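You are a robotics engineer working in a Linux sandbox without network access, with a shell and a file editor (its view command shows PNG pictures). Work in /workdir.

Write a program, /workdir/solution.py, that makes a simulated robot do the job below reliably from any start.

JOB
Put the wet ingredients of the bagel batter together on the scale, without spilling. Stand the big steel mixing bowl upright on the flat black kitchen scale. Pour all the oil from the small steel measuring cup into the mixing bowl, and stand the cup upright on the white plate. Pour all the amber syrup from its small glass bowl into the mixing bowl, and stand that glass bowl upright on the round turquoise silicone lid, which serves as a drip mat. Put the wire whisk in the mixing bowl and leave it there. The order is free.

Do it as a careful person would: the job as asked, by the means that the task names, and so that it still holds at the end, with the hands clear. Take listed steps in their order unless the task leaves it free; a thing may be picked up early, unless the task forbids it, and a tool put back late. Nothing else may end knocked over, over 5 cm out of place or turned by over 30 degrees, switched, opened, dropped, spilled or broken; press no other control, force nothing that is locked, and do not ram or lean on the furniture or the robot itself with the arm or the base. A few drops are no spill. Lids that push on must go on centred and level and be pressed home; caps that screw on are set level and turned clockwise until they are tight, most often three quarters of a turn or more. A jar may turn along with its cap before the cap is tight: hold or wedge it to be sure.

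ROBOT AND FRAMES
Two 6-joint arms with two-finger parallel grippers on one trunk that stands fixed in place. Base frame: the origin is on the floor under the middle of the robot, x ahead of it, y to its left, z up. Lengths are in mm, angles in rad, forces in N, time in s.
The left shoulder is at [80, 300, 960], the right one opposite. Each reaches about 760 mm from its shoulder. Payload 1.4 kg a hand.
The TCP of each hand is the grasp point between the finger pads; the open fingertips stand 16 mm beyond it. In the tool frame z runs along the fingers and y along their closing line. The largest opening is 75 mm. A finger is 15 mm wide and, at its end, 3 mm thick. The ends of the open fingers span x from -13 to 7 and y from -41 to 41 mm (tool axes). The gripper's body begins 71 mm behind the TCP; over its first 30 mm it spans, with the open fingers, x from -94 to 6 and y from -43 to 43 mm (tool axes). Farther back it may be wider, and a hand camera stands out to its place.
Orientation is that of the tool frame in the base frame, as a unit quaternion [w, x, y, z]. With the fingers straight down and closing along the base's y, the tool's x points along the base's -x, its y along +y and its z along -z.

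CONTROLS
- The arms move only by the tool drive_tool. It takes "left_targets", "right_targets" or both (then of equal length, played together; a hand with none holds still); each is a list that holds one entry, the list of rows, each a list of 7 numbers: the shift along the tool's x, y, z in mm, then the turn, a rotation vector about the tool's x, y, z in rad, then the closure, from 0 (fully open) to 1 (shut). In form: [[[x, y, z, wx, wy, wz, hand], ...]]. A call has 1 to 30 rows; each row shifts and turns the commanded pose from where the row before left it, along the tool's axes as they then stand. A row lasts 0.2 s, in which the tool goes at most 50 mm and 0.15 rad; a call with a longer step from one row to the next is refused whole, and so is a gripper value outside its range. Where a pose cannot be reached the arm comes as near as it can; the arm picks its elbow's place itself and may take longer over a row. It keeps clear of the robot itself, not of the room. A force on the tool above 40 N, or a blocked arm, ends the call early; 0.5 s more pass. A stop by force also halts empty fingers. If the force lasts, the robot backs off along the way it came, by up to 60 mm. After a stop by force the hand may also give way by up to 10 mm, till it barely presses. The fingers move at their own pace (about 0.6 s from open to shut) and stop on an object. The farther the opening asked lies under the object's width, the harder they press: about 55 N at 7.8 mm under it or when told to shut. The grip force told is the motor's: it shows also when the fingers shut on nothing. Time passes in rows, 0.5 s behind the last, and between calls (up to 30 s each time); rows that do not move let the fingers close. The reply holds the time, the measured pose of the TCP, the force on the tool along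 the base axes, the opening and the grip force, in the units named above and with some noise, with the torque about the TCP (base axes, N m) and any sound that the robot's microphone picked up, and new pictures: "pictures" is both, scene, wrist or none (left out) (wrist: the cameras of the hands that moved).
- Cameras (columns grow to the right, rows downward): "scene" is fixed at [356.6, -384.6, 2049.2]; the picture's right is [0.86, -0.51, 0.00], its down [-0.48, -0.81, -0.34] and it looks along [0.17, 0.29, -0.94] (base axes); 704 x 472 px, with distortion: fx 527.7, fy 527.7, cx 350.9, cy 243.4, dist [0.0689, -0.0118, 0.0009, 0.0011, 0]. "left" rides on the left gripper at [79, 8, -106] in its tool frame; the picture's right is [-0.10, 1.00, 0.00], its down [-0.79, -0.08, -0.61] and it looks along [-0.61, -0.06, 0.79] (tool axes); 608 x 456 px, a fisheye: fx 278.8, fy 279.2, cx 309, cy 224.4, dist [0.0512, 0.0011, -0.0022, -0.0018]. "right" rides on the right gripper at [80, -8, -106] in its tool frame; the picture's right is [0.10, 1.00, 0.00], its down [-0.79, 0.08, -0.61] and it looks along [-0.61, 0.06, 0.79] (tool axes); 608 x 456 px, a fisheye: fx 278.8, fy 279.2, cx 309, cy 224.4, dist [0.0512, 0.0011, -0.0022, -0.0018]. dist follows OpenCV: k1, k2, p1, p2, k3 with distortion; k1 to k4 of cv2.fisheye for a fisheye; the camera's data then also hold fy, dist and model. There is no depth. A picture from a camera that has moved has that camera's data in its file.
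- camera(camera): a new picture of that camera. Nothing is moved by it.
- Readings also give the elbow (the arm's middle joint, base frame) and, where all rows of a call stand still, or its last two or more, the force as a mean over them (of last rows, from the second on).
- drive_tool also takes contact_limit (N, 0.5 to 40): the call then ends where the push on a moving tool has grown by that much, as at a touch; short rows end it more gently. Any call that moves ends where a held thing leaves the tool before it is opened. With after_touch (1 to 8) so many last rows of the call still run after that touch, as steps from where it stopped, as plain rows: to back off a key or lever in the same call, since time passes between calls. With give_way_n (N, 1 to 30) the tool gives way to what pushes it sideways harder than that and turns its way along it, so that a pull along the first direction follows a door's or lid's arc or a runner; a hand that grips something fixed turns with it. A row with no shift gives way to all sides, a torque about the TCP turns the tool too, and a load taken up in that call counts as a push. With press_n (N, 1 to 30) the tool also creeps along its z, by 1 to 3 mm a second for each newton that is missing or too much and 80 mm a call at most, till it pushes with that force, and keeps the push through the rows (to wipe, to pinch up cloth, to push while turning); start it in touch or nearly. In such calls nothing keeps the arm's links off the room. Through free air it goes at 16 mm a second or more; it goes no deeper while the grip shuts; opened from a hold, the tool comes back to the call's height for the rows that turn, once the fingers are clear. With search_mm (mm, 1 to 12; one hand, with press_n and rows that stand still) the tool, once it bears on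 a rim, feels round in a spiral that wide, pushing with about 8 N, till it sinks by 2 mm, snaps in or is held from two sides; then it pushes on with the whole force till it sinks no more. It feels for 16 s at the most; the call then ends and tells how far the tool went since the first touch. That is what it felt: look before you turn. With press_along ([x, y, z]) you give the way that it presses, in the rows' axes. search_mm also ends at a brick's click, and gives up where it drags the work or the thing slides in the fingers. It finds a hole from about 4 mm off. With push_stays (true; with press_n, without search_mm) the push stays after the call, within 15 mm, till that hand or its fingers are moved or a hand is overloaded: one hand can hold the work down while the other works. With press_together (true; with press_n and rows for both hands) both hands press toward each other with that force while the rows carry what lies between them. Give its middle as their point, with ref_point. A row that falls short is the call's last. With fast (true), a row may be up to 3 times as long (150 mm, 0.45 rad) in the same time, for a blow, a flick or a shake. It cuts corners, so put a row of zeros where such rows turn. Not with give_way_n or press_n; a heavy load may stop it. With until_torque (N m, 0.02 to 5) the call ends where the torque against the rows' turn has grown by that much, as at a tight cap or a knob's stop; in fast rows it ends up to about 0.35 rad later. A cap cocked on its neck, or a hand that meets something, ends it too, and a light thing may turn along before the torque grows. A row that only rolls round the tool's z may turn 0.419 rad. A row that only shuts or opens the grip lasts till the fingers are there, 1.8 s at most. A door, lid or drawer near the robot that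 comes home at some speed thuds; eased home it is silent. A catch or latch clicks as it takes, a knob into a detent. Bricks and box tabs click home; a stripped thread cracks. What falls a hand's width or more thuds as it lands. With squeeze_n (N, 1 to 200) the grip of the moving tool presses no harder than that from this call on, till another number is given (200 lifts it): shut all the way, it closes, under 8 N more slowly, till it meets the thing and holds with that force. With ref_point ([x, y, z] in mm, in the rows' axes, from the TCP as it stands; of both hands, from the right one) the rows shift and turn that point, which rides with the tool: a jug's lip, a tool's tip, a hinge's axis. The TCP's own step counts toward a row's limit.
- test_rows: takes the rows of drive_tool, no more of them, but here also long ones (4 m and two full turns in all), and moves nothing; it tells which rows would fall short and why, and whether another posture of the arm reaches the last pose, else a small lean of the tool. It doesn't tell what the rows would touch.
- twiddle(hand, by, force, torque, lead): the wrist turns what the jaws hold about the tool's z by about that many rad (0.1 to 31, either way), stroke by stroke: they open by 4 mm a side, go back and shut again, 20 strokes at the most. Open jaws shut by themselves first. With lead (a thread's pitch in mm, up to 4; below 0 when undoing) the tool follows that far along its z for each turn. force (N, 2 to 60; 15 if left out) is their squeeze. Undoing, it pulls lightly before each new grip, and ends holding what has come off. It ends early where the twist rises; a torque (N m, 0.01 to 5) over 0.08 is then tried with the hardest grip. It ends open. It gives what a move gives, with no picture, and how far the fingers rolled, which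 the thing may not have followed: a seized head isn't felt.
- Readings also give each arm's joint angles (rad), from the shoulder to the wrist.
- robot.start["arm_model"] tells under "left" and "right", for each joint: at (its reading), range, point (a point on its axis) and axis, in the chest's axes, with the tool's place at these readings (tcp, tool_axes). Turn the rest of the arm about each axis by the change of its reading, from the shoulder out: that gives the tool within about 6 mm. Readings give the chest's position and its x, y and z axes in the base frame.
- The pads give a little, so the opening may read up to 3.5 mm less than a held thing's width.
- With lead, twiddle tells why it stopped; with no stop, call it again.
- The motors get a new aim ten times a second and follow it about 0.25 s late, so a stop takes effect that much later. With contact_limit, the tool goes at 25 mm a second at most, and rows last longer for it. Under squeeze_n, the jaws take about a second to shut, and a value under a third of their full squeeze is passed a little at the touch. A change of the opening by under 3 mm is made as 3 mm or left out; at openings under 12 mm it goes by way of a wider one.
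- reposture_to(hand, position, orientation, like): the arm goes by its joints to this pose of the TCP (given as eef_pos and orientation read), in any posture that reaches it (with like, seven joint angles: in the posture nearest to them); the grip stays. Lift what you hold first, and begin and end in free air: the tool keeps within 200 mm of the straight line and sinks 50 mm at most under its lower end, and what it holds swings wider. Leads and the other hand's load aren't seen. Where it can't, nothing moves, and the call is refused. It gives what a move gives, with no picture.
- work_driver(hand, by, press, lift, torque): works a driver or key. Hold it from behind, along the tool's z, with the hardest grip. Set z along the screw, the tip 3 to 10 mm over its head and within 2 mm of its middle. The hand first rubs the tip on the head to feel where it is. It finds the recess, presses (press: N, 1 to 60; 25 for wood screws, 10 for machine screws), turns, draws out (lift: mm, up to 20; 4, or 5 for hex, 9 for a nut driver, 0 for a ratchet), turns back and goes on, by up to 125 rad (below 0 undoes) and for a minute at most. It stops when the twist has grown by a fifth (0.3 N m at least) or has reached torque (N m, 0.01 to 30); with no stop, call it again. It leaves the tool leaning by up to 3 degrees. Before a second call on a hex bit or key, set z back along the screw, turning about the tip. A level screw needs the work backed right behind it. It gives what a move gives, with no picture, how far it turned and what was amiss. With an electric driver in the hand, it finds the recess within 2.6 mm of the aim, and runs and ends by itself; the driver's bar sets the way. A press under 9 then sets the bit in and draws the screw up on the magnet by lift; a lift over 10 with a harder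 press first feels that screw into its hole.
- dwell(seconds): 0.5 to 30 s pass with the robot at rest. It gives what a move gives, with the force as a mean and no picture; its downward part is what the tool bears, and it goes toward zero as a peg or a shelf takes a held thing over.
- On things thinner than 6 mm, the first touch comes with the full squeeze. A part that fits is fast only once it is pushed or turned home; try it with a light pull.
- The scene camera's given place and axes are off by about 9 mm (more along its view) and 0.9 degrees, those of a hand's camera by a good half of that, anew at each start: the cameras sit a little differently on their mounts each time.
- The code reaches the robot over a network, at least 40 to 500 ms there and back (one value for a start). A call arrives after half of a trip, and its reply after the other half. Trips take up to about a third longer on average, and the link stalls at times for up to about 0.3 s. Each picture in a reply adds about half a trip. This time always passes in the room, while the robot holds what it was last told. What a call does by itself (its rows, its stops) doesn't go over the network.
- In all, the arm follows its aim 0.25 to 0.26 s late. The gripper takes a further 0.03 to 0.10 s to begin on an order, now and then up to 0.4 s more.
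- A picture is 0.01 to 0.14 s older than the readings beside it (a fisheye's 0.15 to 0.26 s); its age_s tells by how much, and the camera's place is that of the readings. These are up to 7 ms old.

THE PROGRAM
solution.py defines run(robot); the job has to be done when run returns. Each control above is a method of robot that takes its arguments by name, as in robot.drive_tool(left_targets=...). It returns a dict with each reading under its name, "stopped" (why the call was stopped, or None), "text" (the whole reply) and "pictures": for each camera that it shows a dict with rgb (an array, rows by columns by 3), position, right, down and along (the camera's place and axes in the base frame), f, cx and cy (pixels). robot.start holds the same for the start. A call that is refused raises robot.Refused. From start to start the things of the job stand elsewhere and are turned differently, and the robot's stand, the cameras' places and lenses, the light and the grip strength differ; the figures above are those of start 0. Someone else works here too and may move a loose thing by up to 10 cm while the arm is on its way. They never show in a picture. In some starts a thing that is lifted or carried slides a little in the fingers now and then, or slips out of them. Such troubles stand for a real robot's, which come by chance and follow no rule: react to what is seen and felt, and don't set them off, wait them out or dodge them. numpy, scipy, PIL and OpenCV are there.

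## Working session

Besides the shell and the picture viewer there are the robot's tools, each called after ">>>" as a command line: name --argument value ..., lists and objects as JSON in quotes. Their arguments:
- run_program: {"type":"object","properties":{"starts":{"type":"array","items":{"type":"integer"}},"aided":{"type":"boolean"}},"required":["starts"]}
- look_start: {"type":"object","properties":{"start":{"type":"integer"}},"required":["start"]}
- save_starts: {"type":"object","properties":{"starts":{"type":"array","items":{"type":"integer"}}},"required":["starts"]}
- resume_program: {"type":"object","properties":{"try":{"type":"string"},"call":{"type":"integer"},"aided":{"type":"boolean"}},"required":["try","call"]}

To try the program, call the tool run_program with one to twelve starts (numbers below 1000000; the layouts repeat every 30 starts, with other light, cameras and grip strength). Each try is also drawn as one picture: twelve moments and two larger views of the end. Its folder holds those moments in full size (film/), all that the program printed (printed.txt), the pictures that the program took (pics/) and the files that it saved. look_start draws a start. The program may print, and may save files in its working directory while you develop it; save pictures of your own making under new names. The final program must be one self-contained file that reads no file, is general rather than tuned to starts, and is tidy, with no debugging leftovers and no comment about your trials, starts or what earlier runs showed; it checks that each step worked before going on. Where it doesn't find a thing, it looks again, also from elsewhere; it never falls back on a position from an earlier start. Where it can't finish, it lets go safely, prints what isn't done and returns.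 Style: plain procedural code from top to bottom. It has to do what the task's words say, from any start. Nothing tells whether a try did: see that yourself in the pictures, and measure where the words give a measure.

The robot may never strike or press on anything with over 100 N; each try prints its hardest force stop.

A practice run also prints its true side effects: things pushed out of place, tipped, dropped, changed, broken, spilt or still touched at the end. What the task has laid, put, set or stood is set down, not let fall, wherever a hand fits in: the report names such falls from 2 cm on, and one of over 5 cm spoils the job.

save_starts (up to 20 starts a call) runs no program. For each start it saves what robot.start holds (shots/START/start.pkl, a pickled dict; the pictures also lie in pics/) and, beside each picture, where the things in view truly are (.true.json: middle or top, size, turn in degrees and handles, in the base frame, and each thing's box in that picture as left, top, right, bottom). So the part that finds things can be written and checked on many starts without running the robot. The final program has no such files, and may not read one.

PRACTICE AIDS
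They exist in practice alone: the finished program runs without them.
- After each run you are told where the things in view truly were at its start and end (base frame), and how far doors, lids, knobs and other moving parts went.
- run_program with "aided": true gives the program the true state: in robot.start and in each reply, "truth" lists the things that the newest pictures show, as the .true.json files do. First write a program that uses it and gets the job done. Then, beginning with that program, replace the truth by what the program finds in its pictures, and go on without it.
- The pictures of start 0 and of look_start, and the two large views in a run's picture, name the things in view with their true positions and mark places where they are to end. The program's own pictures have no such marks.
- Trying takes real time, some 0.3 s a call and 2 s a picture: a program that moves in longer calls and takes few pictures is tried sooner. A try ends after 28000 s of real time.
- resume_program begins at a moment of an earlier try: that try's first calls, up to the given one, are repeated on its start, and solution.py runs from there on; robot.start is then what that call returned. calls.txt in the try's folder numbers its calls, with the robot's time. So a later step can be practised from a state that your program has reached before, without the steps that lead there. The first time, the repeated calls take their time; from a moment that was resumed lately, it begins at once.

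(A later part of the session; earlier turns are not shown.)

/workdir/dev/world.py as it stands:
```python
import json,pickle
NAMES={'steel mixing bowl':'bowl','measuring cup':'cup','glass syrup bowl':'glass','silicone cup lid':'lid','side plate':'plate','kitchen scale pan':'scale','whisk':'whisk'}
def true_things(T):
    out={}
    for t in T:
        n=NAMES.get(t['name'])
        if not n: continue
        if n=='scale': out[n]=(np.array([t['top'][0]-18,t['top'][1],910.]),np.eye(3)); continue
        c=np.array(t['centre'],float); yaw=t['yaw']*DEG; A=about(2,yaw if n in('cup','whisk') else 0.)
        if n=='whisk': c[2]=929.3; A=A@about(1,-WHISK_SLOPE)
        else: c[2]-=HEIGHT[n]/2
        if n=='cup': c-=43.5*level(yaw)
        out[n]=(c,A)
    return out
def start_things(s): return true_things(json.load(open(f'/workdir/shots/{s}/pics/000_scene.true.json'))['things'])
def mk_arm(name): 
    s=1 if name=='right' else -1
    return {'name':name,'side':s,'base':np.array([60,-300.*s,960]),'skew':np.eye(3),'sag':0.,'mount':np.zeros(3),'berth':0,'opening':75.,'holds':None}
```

View /workdir/dev/m0.png

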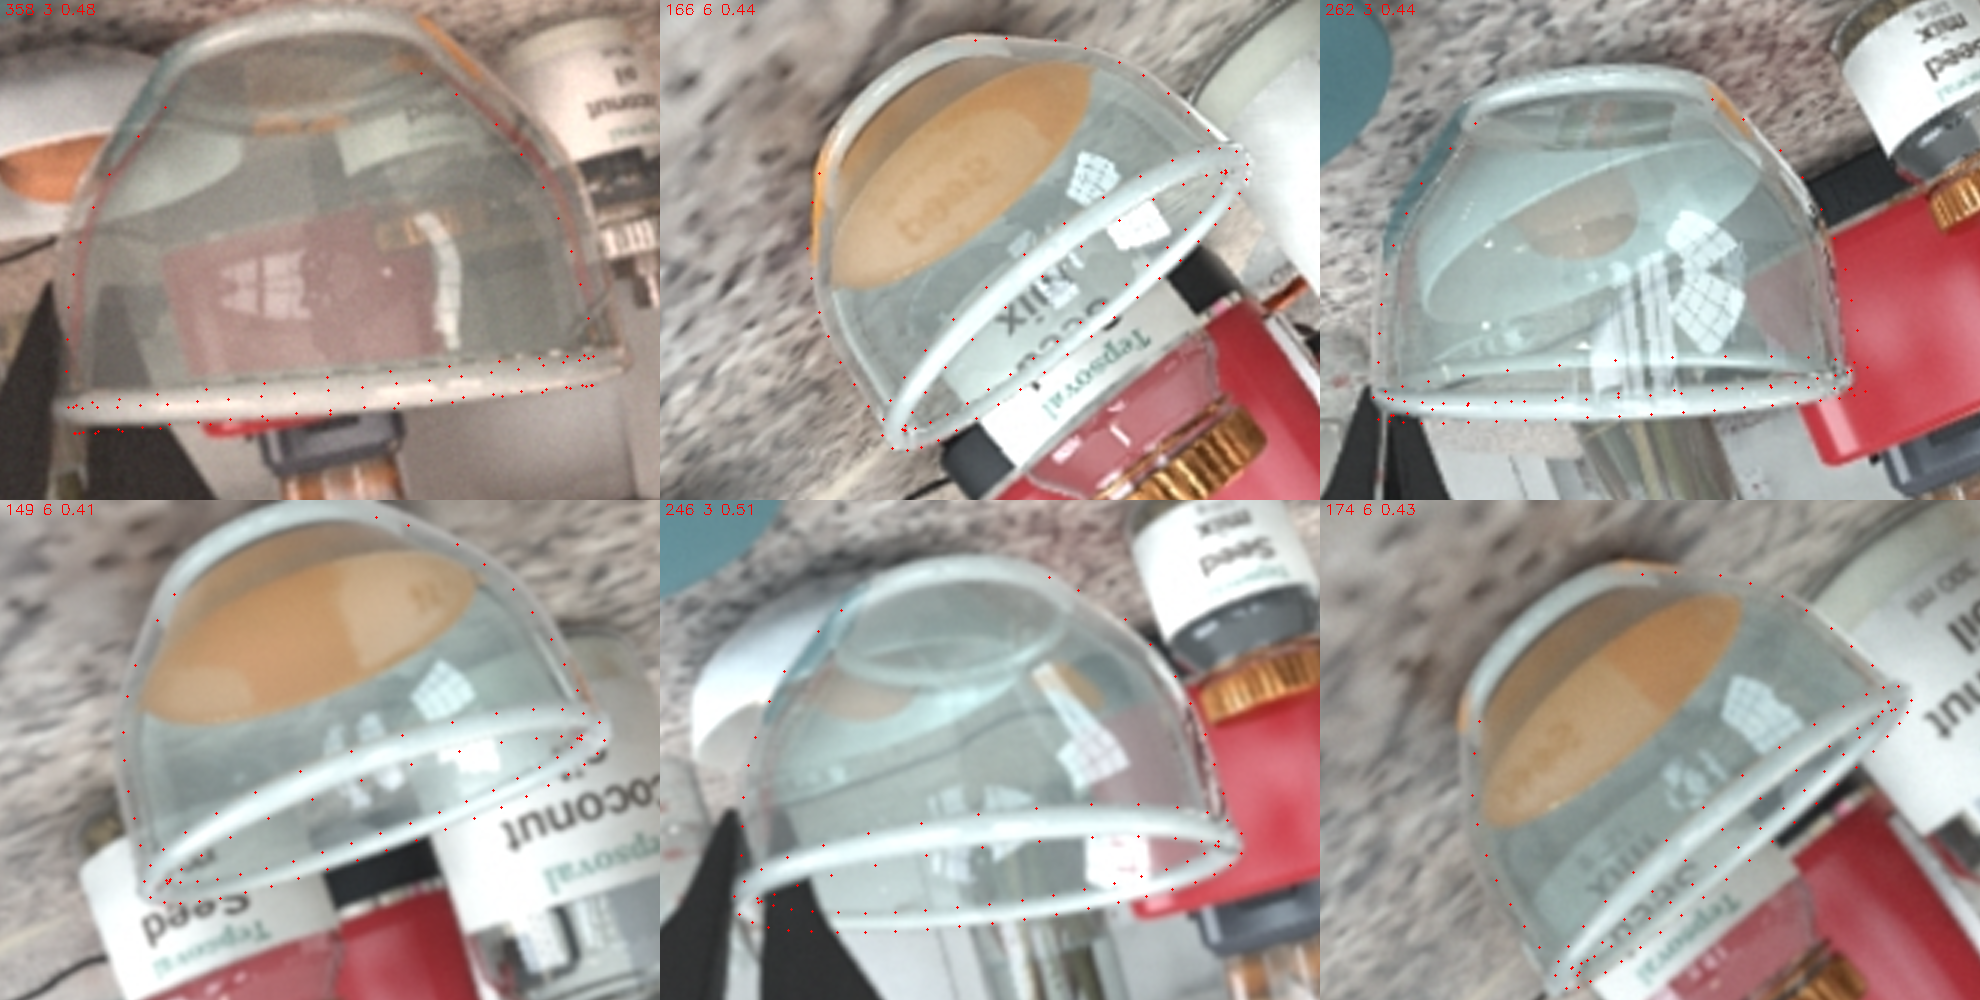

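```bash
cd /workdir; ls; ls dev; wc -l src/*.py; cat dev/mk.sh
```

```text
__pycache__
dev
old
pics
runs
shots
solution.py
src
start0
all.txt
base.py
dbg.py
e1.py
e2.py
e3.py
e4.py
e5.py
e6.py
e7.py
e8.py
ed.py
ends.py
fake.py
fits.py
kin0.py
lib.py
m0.png
m1.png
m2.png
m3.png
m4.png
m5.png
m6.png
mk.sh
mont.py
o1.txt
o2.txt
reach.py
rect.py
show.py
show.sh
t1.py
t10.py
t11.py
t12.py
t13.py
t14.py
t15.py
t16.py
t17.py
t18.py
t19.py
t2.py
t20.py
t21.py
t22.py
t23.py
t24.py
t25.py
t26.py
t27.py
t28.py
t29.py
t3.py
t30.py
t31.py
t32.py
t33.py
t34.py
t35.py
t36.py
t37.py
t38.py
t39.py
t4.py
t40.py
t41.py
t42.py
t43.py
t44.py
t45.py
t46.py
t47.py
t48.py
t49.py
t5.py
t50.py
t51.py
t52.py
t6.py
t7.py
t8.py
t9.py
whisk_views.pkl
world.py
z.png
  148 src/a_kin.py
  179 src/b_geo.py
  158 src/c_move.py
  205 src/d_cam.py
  157 src/e_scene.py
  175 src/f_plan.py
  312 src/g_job.py
 1334 total
#!/bin/bash
# mk.sh final | mk.sh [extra files]
cd /workdir
if [ "$1" = final ]; then cat src/*.py > solution.py; else cat src/*.py dev/world.py dev/dbg.py "$@" > solution.py; fi
python3 -m py_compile solution.py && wc -l solution.py
```

```bash
cd /workdir; cat src/a_kin.py src/b_geo.py src/c_move.py
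```

```text
"""Stand the mixing bowl on the scale, pour syrup and oil into it and lay the whisk in it.

The scene camera finds the things, and a hand's camera corrects their places before each grip.
Every vessel is pinched by its wall. Lengths are in mm, angles in rad.
"""
import itertools

import cv2
import numpy as np
from scipy.spatial.transform import Rotation

DEG = np.pi / 180
UP = np.array([0.0, 0.0, 1.0])
FLAT = np.array([1.0, 1.0, 0.0])


class Setback(Exception):
    """A step did not work as planned."""


# ---------------------------------------------------------------- small mathematics
# Most functions take whole arrays of vectors, poses or joint angles at once.


def turn(vector):
    """Rotation matrices of rotation vectors."""
    vector = np.array(vector, float)
    return Rotation.from_rotvec(vector.reshape(-1, 3)).as_matrix().reshape(vector.shape + (3,))


def turn_of(matrix):
    """Rotation vectors of rotation matrices."""
    return Rotation.from_matrix(np.array(matrix).reshape(-1, 3, 3)).as_rotvec().reshape(matrix.shape[:-1])


def about(axis, angle):
    return turn(np.multiply.outer(angle, np.eye(3)[axis]))


def apply(matrix, vector):
    return (matrix @ np.asarray(vector, float)[..., None])[..., 0]


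def inverse(matrix):
    return np.swapaxes(matrix, -1, -2)


def norm(vector):
    return np.sqrt(np.einsum("...i,...i", vector, vector))


def unit(vector):
    return vector / (norm(vector)[..., None] + 1e-9)


def level(angle):
    """Horizontal unit vectors with these headings."""
    return np.stack([np.cos(angle), np.sin(angle), np.zeros_like(angle)], -1)


def heading_of(vector):
    return np.arctan2(vector[..., 1], vector[..., 0])


def tilt_of(axes):
    return np.arccos(np.clip(axes[..., 2, 2], -1, 1))


def short_of(value, wanted):
    return np.maximum(wanted - value, 0)


def grid(*values):
    """All combinations of the values, as one array for each."""
    return np.array(list(itertools.product(*values)), float).T


def search(cost, guess, spread, rounds=10, count=160):
    """The parameters of least cost and that cost, by breeding the best samples with ever less noise."""
    random = np.random.default_rng(0)
    best, spread = np.array(guess, float, ndmin=2), np.array(spread, float)
    for share in np.geomspace(1, 0.04, rounds):
        one, two, three = best[random.integers(len(best), size=(3, count))]
        bred = one + random.random((count, 1))**2 * (two - three) + share * spread * random.standard_normal(one.shape)
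        tried = np.vstack([best, bred])
        costs = cost(tried)
        best = tried[np.argsort(costs)[:count // 8]]
    return best[0], costs.min()


# ---------------------------------------------------------------- kinematics
# An arm is a dict. Its "skew" and "sag" tell how the hand truly lies against its readings.

BASES = {"left": np.array([60.0, 300, 960]), "right": np.array([60.0, -300, 960])}
UPPER_ARM, FOREARM, WRIST_LINK = 264.0, 252.25, 74.0
WRIST_TO_TCP = np.array([44.0, 0.0, 166.3])
LINK_TO_TOOL = np.array([[0.0, 0, 1], [0, 1, 0], [-1, 0, 0]])
ELBOW_ZERO = 1.811
JOINT_LOW = np.array([-2.583, -1.536, ELBOW_ZERO - np.pi / 2, -1.536, 0.035, -2.059])
JOINT_HIGH = np.array([3.019, 2.059, 3.054, 1.536, 3.107, 2.059])
JOINT_SPARE = np.array([0.01, 0.01, 0.22, 0.01, 0.01, 0.01])
LONGEST_SPAN = 511.0  # of shoulder to forearm's end; a straighter arm reads forces that are not there
SHOULDER = np.eye(6)[1]


def arm_chain(arm, q):
    """Shoulder, elbow, forearm's end, wrist, wrist link's axes, TCP and tool axes, as read."""
    side, q = arm["side"], np.moveaxis(q, -1, 0)
    plane = about(2, side * q[0])
    shoulder = arm["base"] + 20 * plane[..., 0]
    elbow = shoulder + UPPER_ARM * (plane @ about(1, q[1] - np.pi / 2))[..., 0]
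    end = elbow + FOREARM * (plane @ about(1, q[1] + q[2] - ELBOW_ZERO))[..., 0]
    link = plane @ about(1, q[1] + q[2] + q[3] - np.pi / 2)
    wrist = end + WRIST_LINK * link[..., 0]
    axes = link @ about(2, side * (np.pi / 2 - q[4])) @ about(0, side * q[5]) @ LINK_TO_TOOL
    return shoulder, elbow, end, wrist, link, wrist + axes @ WRIST_TO_TCP, axes


def tool_pose(arm, q):
    """Where the hand truly is at these joint angles: TCP and tool axes."""
    position, axes = arm_chain(arm, q)[5:]
    return position - arm["sag"] * UP, axes @ arm["skew"]


def solve_arm(arm, position, axes):
    """Joint angles for tool poses, and the slack left to the arm's limits (mm or degrees)."""
    side, axes = arm["side"], axes @ arm["skew"].T
    wrist = position + arm["sag"] * UP - axes @ WRIST_TO_TCP - arm["base"]
    heading = heading_of(wrist)
    m = about(2, -heading) @ axes @ LINK_TO_TOOL.T
    yaw = np.arcsin(np.clip(m[..., 1, 0], -1, 1))
    pitch = np.arctan2(-m[..., 2, 0], m[..., 0, 0])
    roll = np.arctan2(-m[..., 1, 2], m[..., 1, 1])
    out = norm(wrist[..., :2]) - 20 - WRIST_LINK * np.cos(pitch)
    up = wrist[..., 2] + WRIST_LINK * np.sin(pitch)
    span = np.hypot(out, up)
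    bend = np.arccos((np.clip(span, 100, LONGEST_SPAN)**2 - UPPER_ARM**2 - FOREARM**2) / (2 * UPPER_ARM * FOREARM))
    upper = np.arctan2(-up, out) - np.arctan2(FOREARM * np.sin(bend), UPPER_ARM + FOREARM * np.cos(bend))
    q = np.stack([side * heading, upper + np.pi / 2, bend + ELBOW_ZERO - np.pi / 2,
                  pitch - upper - bend + np.pi / 2 - ELBOW_ZERO, np.pi / 2 - side * yaw, side * roll], -1)
    to_limits = np.delete(np.minimum(q - JOINT_LOW, JOINT_HIGH - q), 2, -1).min(-1) / DEG
    return q, np.minimum.reduce([LONGEST_SPAN + 1 - span, span - 170, to_limits, 75 - np.abs(yaw) / DEG])


def raised(arm, q, height):
    """Joint angles with the hand higher by a turn of the shoulder alone, which is the truest move."""
    reach = norm((arm_chain(arm, q)[5] - arm["base"]) * FLAT) - 20
    return q - np.multiply.outer(height / np.maximum(reach, 200), SHOULDER)


# ---------------------------------------------------------------- shapes and clearance
# A thing is a pose (at, axes): the middle of its underside, or for the whisk that of its axis.
# x runs toward the cup's handle, the whisk's wires and the scale's far end.

COUNTER, COUNTER_EDGE, BACK_ROW = 910.0, 380.0, 865.0
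HEIGHT = {"bowl": 125.0, "cup": 52.0, "glass": 50.0, "lid": 20.0, "plate": 20.0, "scale": 18.0, "whisk": 0.0}
RADIUS = {"bowl": 129.0, "cup": 39.0, "glass": 42.0, "lid": 57.0, "plate": 99.0, "scale": 139.0}
SEAT = {"scale": np.array([18.0, 0, 18]), "lid": np.array([0.0, 0, 20]), "plate": np.array([0.0, 0, 8])}
TARGET = {"bowl": "scale", "glass": "lid", "cup": "plate", "whisk": "bowl"}
LEEWAY = {"bowl": 25.0, "glass": 19.0, "cup": 45.0}
DRAIN_TIME = {"glass": 22.0, "cup": 8.0}
PROFILE = {
    "bowl": np.array([[0, 6], [54.5, 6], [76, 21], [99, 46], [113, 76], [120, 121], [127, 122.0]]),
    "cup": np.array([[0, 2], [34, 2], [35.5, 46], [37, 50.0]]),
    "glass": np.array([[0, 2], [20, 2], [32, 15], [37.5, 30], [39.8, 48.0]]),
}
SCALE_HALF = np.array([110.0, 85.0])
CUP_HANDLE = np.array([[x, 0, 50, 9.0] for x in range(48, 121, 12)])
WHISK_BALLS = np.array([[x, 0, 0, 10.0] for x in range(-134, -13, 15)]
                       + [[5, 0, 0, 9], [25, 0, 0, 13], [52, 0, 0, 20], [85, 0, 0, 26], [117, 0, 0, 27]])
WHISK_HANDLE, WHISK_GRIP, WHISK_BALLOON = np.array([[-76, 0, 0], [-106, 0, 0], [117, 0, 0.0]])
WHISK_HEIGHT, WHISK_SLOPE, WHISK_LEAN = 19.3, 3.7 * DEG, 35 * DEG
SMALL_RING, LARGE_RING = (level(np.arange(0, 360, step) * DEG) for step in (45, 20))


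def shell_balls(name):
    """Balls (x, y, z, radius) that cover a thing, in its own frame."""
    if name == "whisk":
        return WHISK_BALLS
    ring = LARGE_RING if name == "bowl" else SMALL_RING
    balls = np.vstack([np.c_[ring * r + UP * z, np.full(len(ring), 2)] for r, z in PROFILE[name][[1, -3, -1]]])
    return np.vstack([balls, CUP_HANDLE]) if name == "cup" else balls


def finger_balls(opening):
    back = np.array([0, 8, 16, 26, 38, 52.0])
    low, high, thick = 5 + 0.1 * back, -2 - 0.75 * back, np.interp(back, [0, 12, 52], [3, 4.5, 14])
    edges = [np.c_[x, y + 0 * back, 16 - back, 0 * back] for x, y in ((low, 0), (low, thick), (high, 0))]
    one = np.vstack(edges + [[[0, 16, -58, 15], [-30, 10, -58, 15], [-62, 10, -62, 13]]]) + [0, opening / 2, 0, 0]
    return np.vstack([one, one * [1, -1, 1, 1]])


def hand_balls(arm):
    """The gripper's body, the wrist's barrel, the camera's stalk and the camera, in the tool frame."""
    body = [[x, y, -80, 18] for x in (-10, -44, -78) for y in (-28, 28)]
    barrel = [[-44, 0, z, 32] for z in (-112, -145, -180)]
    y = -8.0 * arm["side"]
    return np.array(body + barrel + [[10, y, -128, 7], [35, y, -124, 7], [58, y, -120, 7], [86, y, -115, 16 + arm["berth"]]])


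def placed(balls, position, axes):
    """Balls of a frame in the base frame: middles (poses x balls x 3) and radii."""
    return position[..., None, :] + balls[:, :3] @ inverse(axes), balls[:, 3]


def arm_balls(arm, q):
    """Balls that cover an arm up to its fingers: ten on the upper arm and forearm first, the camera last."""
    shoulder, elbow, end, wrist, link = arm_chain(arm, q)[:5]
    along = unit(end - elbow)
    root = elbow + 14 * along + 58 * np.cross(along, link[..., 1])
    links = [shoulder + (elbow - shoulder) * t for t in (0.5, 0.75)] + [elbow]
    links += [root + (end - root) * t for t in np.linspace(0, 1, 7)] + [wrist + 65 * link[..., 2]]
    hand, radii = placed(hand_balls(arm), *tool_pose(arm, q))
    return np.concatenate([np.stack(links, -2), hand], -2), np.r_[36, 36, 42, [32] * 6, 36, 40, radii]


def box_distance(outside):
    """Signed distance to a box, from how far a point lies beyond each pair of its sides."""
    return norm(np.maximum(outside, 0)) + np.minimum(outside.max(-1), 0)


def distance_to(name, local):
    """Distance to a thing from points in its own frame."""
    if name == "whisk":
        return (norm(local[..., None, :] - WHISK_BALLS[::2, :3]) - WHISK_BALLS[::2, 3] - 3).min(-1)
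    above = np.abs(local[..., 2:] - HEIGHT[name] / 2) - HEIGHT[name] / 2
    radial = norm(local[..., :2])[..., None]
    if name == "scale":
        return box_distance(np.concatenate([np.abs(local[..., :2]) - SCALE_HALF - 11, above], -1))
    if name not in PROFILE:
        return box_distance(np.concatenate([radial - RADIUS[name], above], -1))
    start, step = PROFILE[name][:-1], np.diff(PROFILE[name], axis=0)
    offset = np.concatenate([radial, local[..., 2:]], -1)[..., None, :] - start
    share = np.clip((offset * step).sum(-1) / (step**2).sum(-1), 0, 1)
    distance = norm(offset - share[..., None] * step).min(-1) - 2
    if name == "cup":
        return np.minimum(distance, box_distance(np.abs(local - [82, 0, 50]) - [45, 10, 2]))
    return distance


def gap(middles, radii, things, counter=True):
    """Least room between the balls and the things, the counter and what stands at its back."""
    room = np.full(middles.shape[:-1], 200.0)
    if counter:
        room = box_distance(np.stack([COUNTER_EDGE - middles[..., 0], middles[..., 2] - COUNTER], -1))
        room = np.minimum(room, box_distance(middles[..., ::2] * [-1, 1] + [BACK_ROW, -COUNTER - 130]))
    for name, (at, axes) in things.items():
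        near = norm(middles - at - UP * HEIGHT[name] / 2) - radii < (140 if name == "glass" else 220)
        room[near] = np.minimum(room[near], distance_to(name, (middles[near] - at) @ axes))
    return (room - radii).min(-1)


def without(things, *names):
    return {name: pose for name, pose in things.items() if name not in names}


def standing(things, name, pose):
    """The upright pose at the height of what it stands on there: its target or the counter."""
    place = pose[0] * FLAT + COUNTER * UP
    if name in PROFILE and TARGET[name] in things:
        at, axes = things[TARGET[name]]
        place[..., 2] += SEAT[TARGET[name]][2] * (distance_to(TARGET[name], (place - at) @ axes + UP) < 0)
    return place, about(2, heading_of(pose[1][:, 0]))


def on_target(pose):
    return pose[0][2] > COUNTER + 4


def seat_of(things, name):
    """The middle of a vessel's target. Until the glass is done, the mixing bowl stands aside for the arm that takes it."""
    at, axes = things[TARGET[name]]
    seat = at + axes @ SEAT[TARGET[name]]
    if name == "bowl" and {"glass", "lid"} <= set(things) and not in_place(things, "glass"):
        base = min(BASES.values(), key=lambda base: norm(things["lid"][0] - base))
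        aside = np.cross(UP, unit((things["glass"][0] - base) * FLAT))
        offset = (seat - base) @ aside
        seat += np.sign(offset) * np.clip(185 - abs(offset), 0, 45) * aside
    return seat


def in_place(things, name):
    """Whether a vessel stands on its seat, or the whisk leans in the mixing bowl."""
    if name not in things or TARGET[name] not in things:
        return False
    if name == "whisk":
        return norm(things[name][0] - things["bowl"][0] - 100 * UP) < 90
    return norm((things[name][0] - seat_of(things, name)) * FLAT) < LEEWAY[name]


def room_around(arm, q, things, front=None):
    """Room around the arm and the balls in `front` (tool frame), and between camera and forearm."""
    middles, radii = arm_balls(arm, q)
    own = (norm(middles[..., :10, :] - middles[..., -1:, :]) - radii[:10] - radii[-1]).min(-1)
    room = np.minimum(gap(middles, radii, things), own - 10)
    return room if front is None else np.minimum(room, gap(*placed(front, *tool_pose(arm, q)), things))


def strain(arm, pose, things, front=None, margin=25, rises=0):
    """Joint angles for tool poses, and a cost for coming near the arm's limits or the things, there or higher up."""
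    q, slack = solve_arm(arm, *pose)
    room = room_around(arm, np.stack([raised(arm, q, rise) for rise in np.ravel(rises)]), things, front).min(0)
    return q, 6 * short_of(slack, 1.5) + 0.3 * short_of(slack, 10) + 4 * short_of(room, 6) + 0.5 * short_of(room, margin)


# A hold is the pose of a held thing in the tool frame.


def hold_of(tool, thing):
    return apply(inverse(tool[1]), thing[0] - tool[0]), inverse(tool[1]) @ thing[1]


def thing_pose(hold, tool):
    return tool[0] + apply(tool[1], hold[0]), tool[1] @ hold[1]


def holding_pose(hold, at, axes):
    """Tool poses that bring the held thing to these poses."""
    tool_axes = axes @ inverse(hold[1])
    return at - apply(tool_axes, hold[0]), tool_axes


def front_balls(arm):
    """The fingers and what they hold."""
    if arm["holds"] is None:
        return finger_balls(arm["opening"])
    return np.vstack([finger_balls(12), np.column_stack(placed(shell_balls(arm["holds"]), *arm["hold"]))])


# ---------------------------------------------------------------- motion
# bot holds the robot, its last readings, the arms and the things. An arm's "aim" is its command.

FULL_OPENING = 75.0
PARKED = np.array([-0.75, -0.45, 1.45, 1.1, np.pi / 2, 0])
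LEVERS = np.array([550, 550, 400, 240, 180, 120.0])
USUAL_SAG = 2.0
LOAD_SAG = {None: 0, "bowl": 18, "glass": 8, "cup": 8, "whisk": 6}


def joints(bot, arm):
    return np.delete(bot["readings"][arm["name"] + "_joint angles"], 2)


def hand_pose(bot, arm):
    return tool_pose(arm, joints(bot, arm))


def grip_width(bot, arm):
    return bot["readings"][arm["name"] + "_grip_width"]


def is_full(bot, name):
    return name in DRAIN_TIME and name not in bot["emptied"]


def anchor(bot, arm, q):
    """Command these joint angles outright, so that the rows which follow start from a known pose."""
    arm["aim"] = q
    position, axes = arm_chain(arm, q)[5:]
    x, y, z, w = Rotation.from_matrix(axes).as_quat()
    bot["readings"] = bot["robot"].reposture_to(hand=arm["name"], position=position.tolist(), orientation=[w, x, y, z],
                                                like=np.insert(q, 2, 0).tolist())


def drive(bot, arm, path, **options):
    """Command these joint angles, one set a row."""
    for first in range(0, len(path), 30):
        part = np.vstack([arm["aim"], path[first:first + 30]])
        positions, axes = arm_chain(arm, part)[5:]
        back = inverse(axes[:-1])
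        closure = np.full(len(back), 1 - arm["opening"] / FULL_OPENING)
        rows = np.c_[apply(back, np.diff(positions, axis=0)), turn_of(back @ axes[1:]), closure]
        bot["readings"] = bot["robot"].drive_tool(**{arm["name"] + "_targets": [rows.tolist()]}, **options)
        arm["aim"] = part[-1]
        position, reached = arm_chain(arm, joints(bot, arm))[5:]
        astray = norm(position - positions[-1]) > 70 or norm(turn_of(reached.T @ axes[-1])) > 20 * DEG
        if bot["readings"]["stopped"] or astray:
            anchor(bot, arm, joints(bot, arm))
            raise Setback(f"the {arm['name']} arm did not get through")


def follow(bot, arm, stops, speed=1.0):
    """Run through these joint angles, starting and ending softly; speed 1 peaks at 200 mm/s."""
    stops = np.vstack([arm["aim"], np.clip(stops, JOINT_LOW + JOINT_SPARE, JOINT_HIGH - JOINT_SPARE)])
    fine = np.vstack([stops[:1]] + [np.linspace(a, b, 20)[1:] for a, b in zip(stops, stops[1:])])
    positions, axes = arm_chain(arm, fine)[5:]
    steps = np.maximum(norm(np.diff(positions, axis=0)) / 40, norm(turn_of(inverse(axes[:-1]) @ axes[1:])) / 0.12)
    length = np.r_[0, np.cumsum(steps + 1e-6)] / speed
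    count = int(length[-1] + min(length[-1], 3)) + 1
    pace = np.minimum(np.minimum(np.arange(1, count + 1), np.arange(count, 0, -1)), 4)
    marks = np.r_[np.cumsum(pace) / pace.sum(), 1] * length[-1]
    drive(bot, arm, np.stack([np.interp(marks, length, joint) for joint in fine.T], -1))


def set_opening(bot, arm, opening, rows=4, **options):
    arm["opening"] = opening
    drive(bot, arm, np.tile(arm["aim"], (rows, 1)), **options)


def settle(bot, arm, goal, within=2.0, tries=9):
    """Move the command on, past the joints' friction, until the soft arm reads the goal."""
    wanted, before = tool_pose(arm, goal), None
    for _ in range(tries):
        now = joints(bot, arm)
        position, axes = tool_pose(arm, now)
        if norm(position - wanted[0]) < within and norm(turn_of(axes.T @ wanted[1])) < 1.5 * DEG:
            return
        step = goal - now
        if before is not None:
            stuck = (np.abs(now - before) < 0.3 * np.abs(step)) & (np.abs(step) * LEVERS > 1)
            step += stuck * np.sign(step) * 2 / LEVERS
        before = now
        follow(bot, arm, goal + np.clip(arm["aim"] + step - goal, -0.1, 0.1), 0.4)


def lower(bot, arm, height, push=12):
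    """Turn the shoulder until the TCP is down at this height, or bears on something."""
    sinking, stalled = False, 0
    for _ in range(24):
        before = hand_pose(bot, arm)[0][2]
        if before < height + 1 or stalled > (push if sinking else push + 30):
            return
        step = min(max(before - height - 8, 4), 25, before - height + 1)
        follow(bot, arm, raised(arm, arm["aim"], -step), 0.3)
        sunk = before - hand_pose(bot, arm)[0][2]
        sinking = sinking or sunk > 0.6 * step
        stalled = 0 if sunk > 0.6 * step else stalled + step - sunk


def via_points(arm, q):
    """Joint angles above, beside and behind a posture, with the hand as level as it is there."""
    position, axes = tool_pose(arm, q)
    up, back, aside = grid([25, 55, 100, 160, 230], [0, 50, 120, 220], [-0.15, 0, 0.15])
    inward = unit((arm["base"] - position) * FLAT)
    points, slack = solve_arm(arm, position + np.outer(up, UP) + np.outer(back, inward), axes)
    points[:, 0] += aside
    return np.vstack([points[slack > 2], raised(arm, q, np.array([30, 60, 120, 200])), np.r_[q[0], PARKED[1:]]])


def find_route(bot, arm, start, goal, margin=28):
    """Stops on a short way to the goal that keeps the margin, or as much room as its two ends have."""
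    front, things, ends = front_balls(arm), bot["things"], np.array([start, goal])
    end_places, end_axes = tool_pose(arm, ends)
    end_room = room_around(arm, ends, things, front)

    def legs(a, b):
        q = np.linspace(*np.broadcast_arrays(a, b), 18, axis=-2)
        positions, axes = tool_pose(arm, q)
        room = room_around(arm, q, things, front)
        wanted = np.minimum(margin, (end_room + 0.25 * norm(positions[..., None, :] - end_places)).min(-1))
        lack = short_of(room, wanted - 2) + 10 * short_of(room, np.minimum(wanted - 4, 6))
        if is_full(bot, arm["holds"]):
            lack += 5 * short_of(max(tilt_of(end_axes @ arm["hold"][1]).max(), 19 * DEG), tilt_of(axes @ arm["hold"][1])) / DEG
        return norm((b - a) * LEVERS) + 40 * lack.max(-1), lack.max(-1)

    if legs(start, goal)[1] == 0:
        return [goal]
    leaving, arriving = (np.vstack([q, via_points(arm, q)]) for q in ends)
    (out_cost, out_lack), (in_cost, in_lack) = legs(start, leaving), legs(arriving, goal)
    least = out_cost[:, None] + in_cost + norm((leaving[:, None] - arriving) * LEVERS)
    order = np.argsort(least, axis=None)
    best = (np.inf,)
    for batch in np.array_split(order[:900], 12):
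        i, j = np.unravel_index(batch, least.shape)
        if least[i[0], j[0]] > best[0]:
            break
        cost, lack = legs(leaving[i], arriving[j])
        cost, lack = cost + out_cost[i] + in_cost[j], np.maximum.reduce([lack, out_lack[i], in_lack[j]])
        k = cost.argmin()
        best = min(best, (cost[k], lack[k], i[k], j[k]))
    if best[1] > 45:
        raise Setback(f"no free way for the {arm['name']} arm")
    return [leaving[best[2]], arriving[best[3]], goal]


def travel(bot, arm, goal):
    route = np.array(find_route(bot, arm, joints(bot, arm), goal))
    follow(bot, arm, raised(arm, route, LOAD_SAG[arm["holds"]]), 0.5 if arm["holds"] else 1.0)


def park(bot, arm):
    """Take the arm up and aside. How its hand truly lies has to be found anew after that."""
    travel(bot, arm, PARKED)
    anchor(bot, arm, PARKED)
    arm["skew"], arm["sag"] = np.eye(3), USUAL_SAG
```

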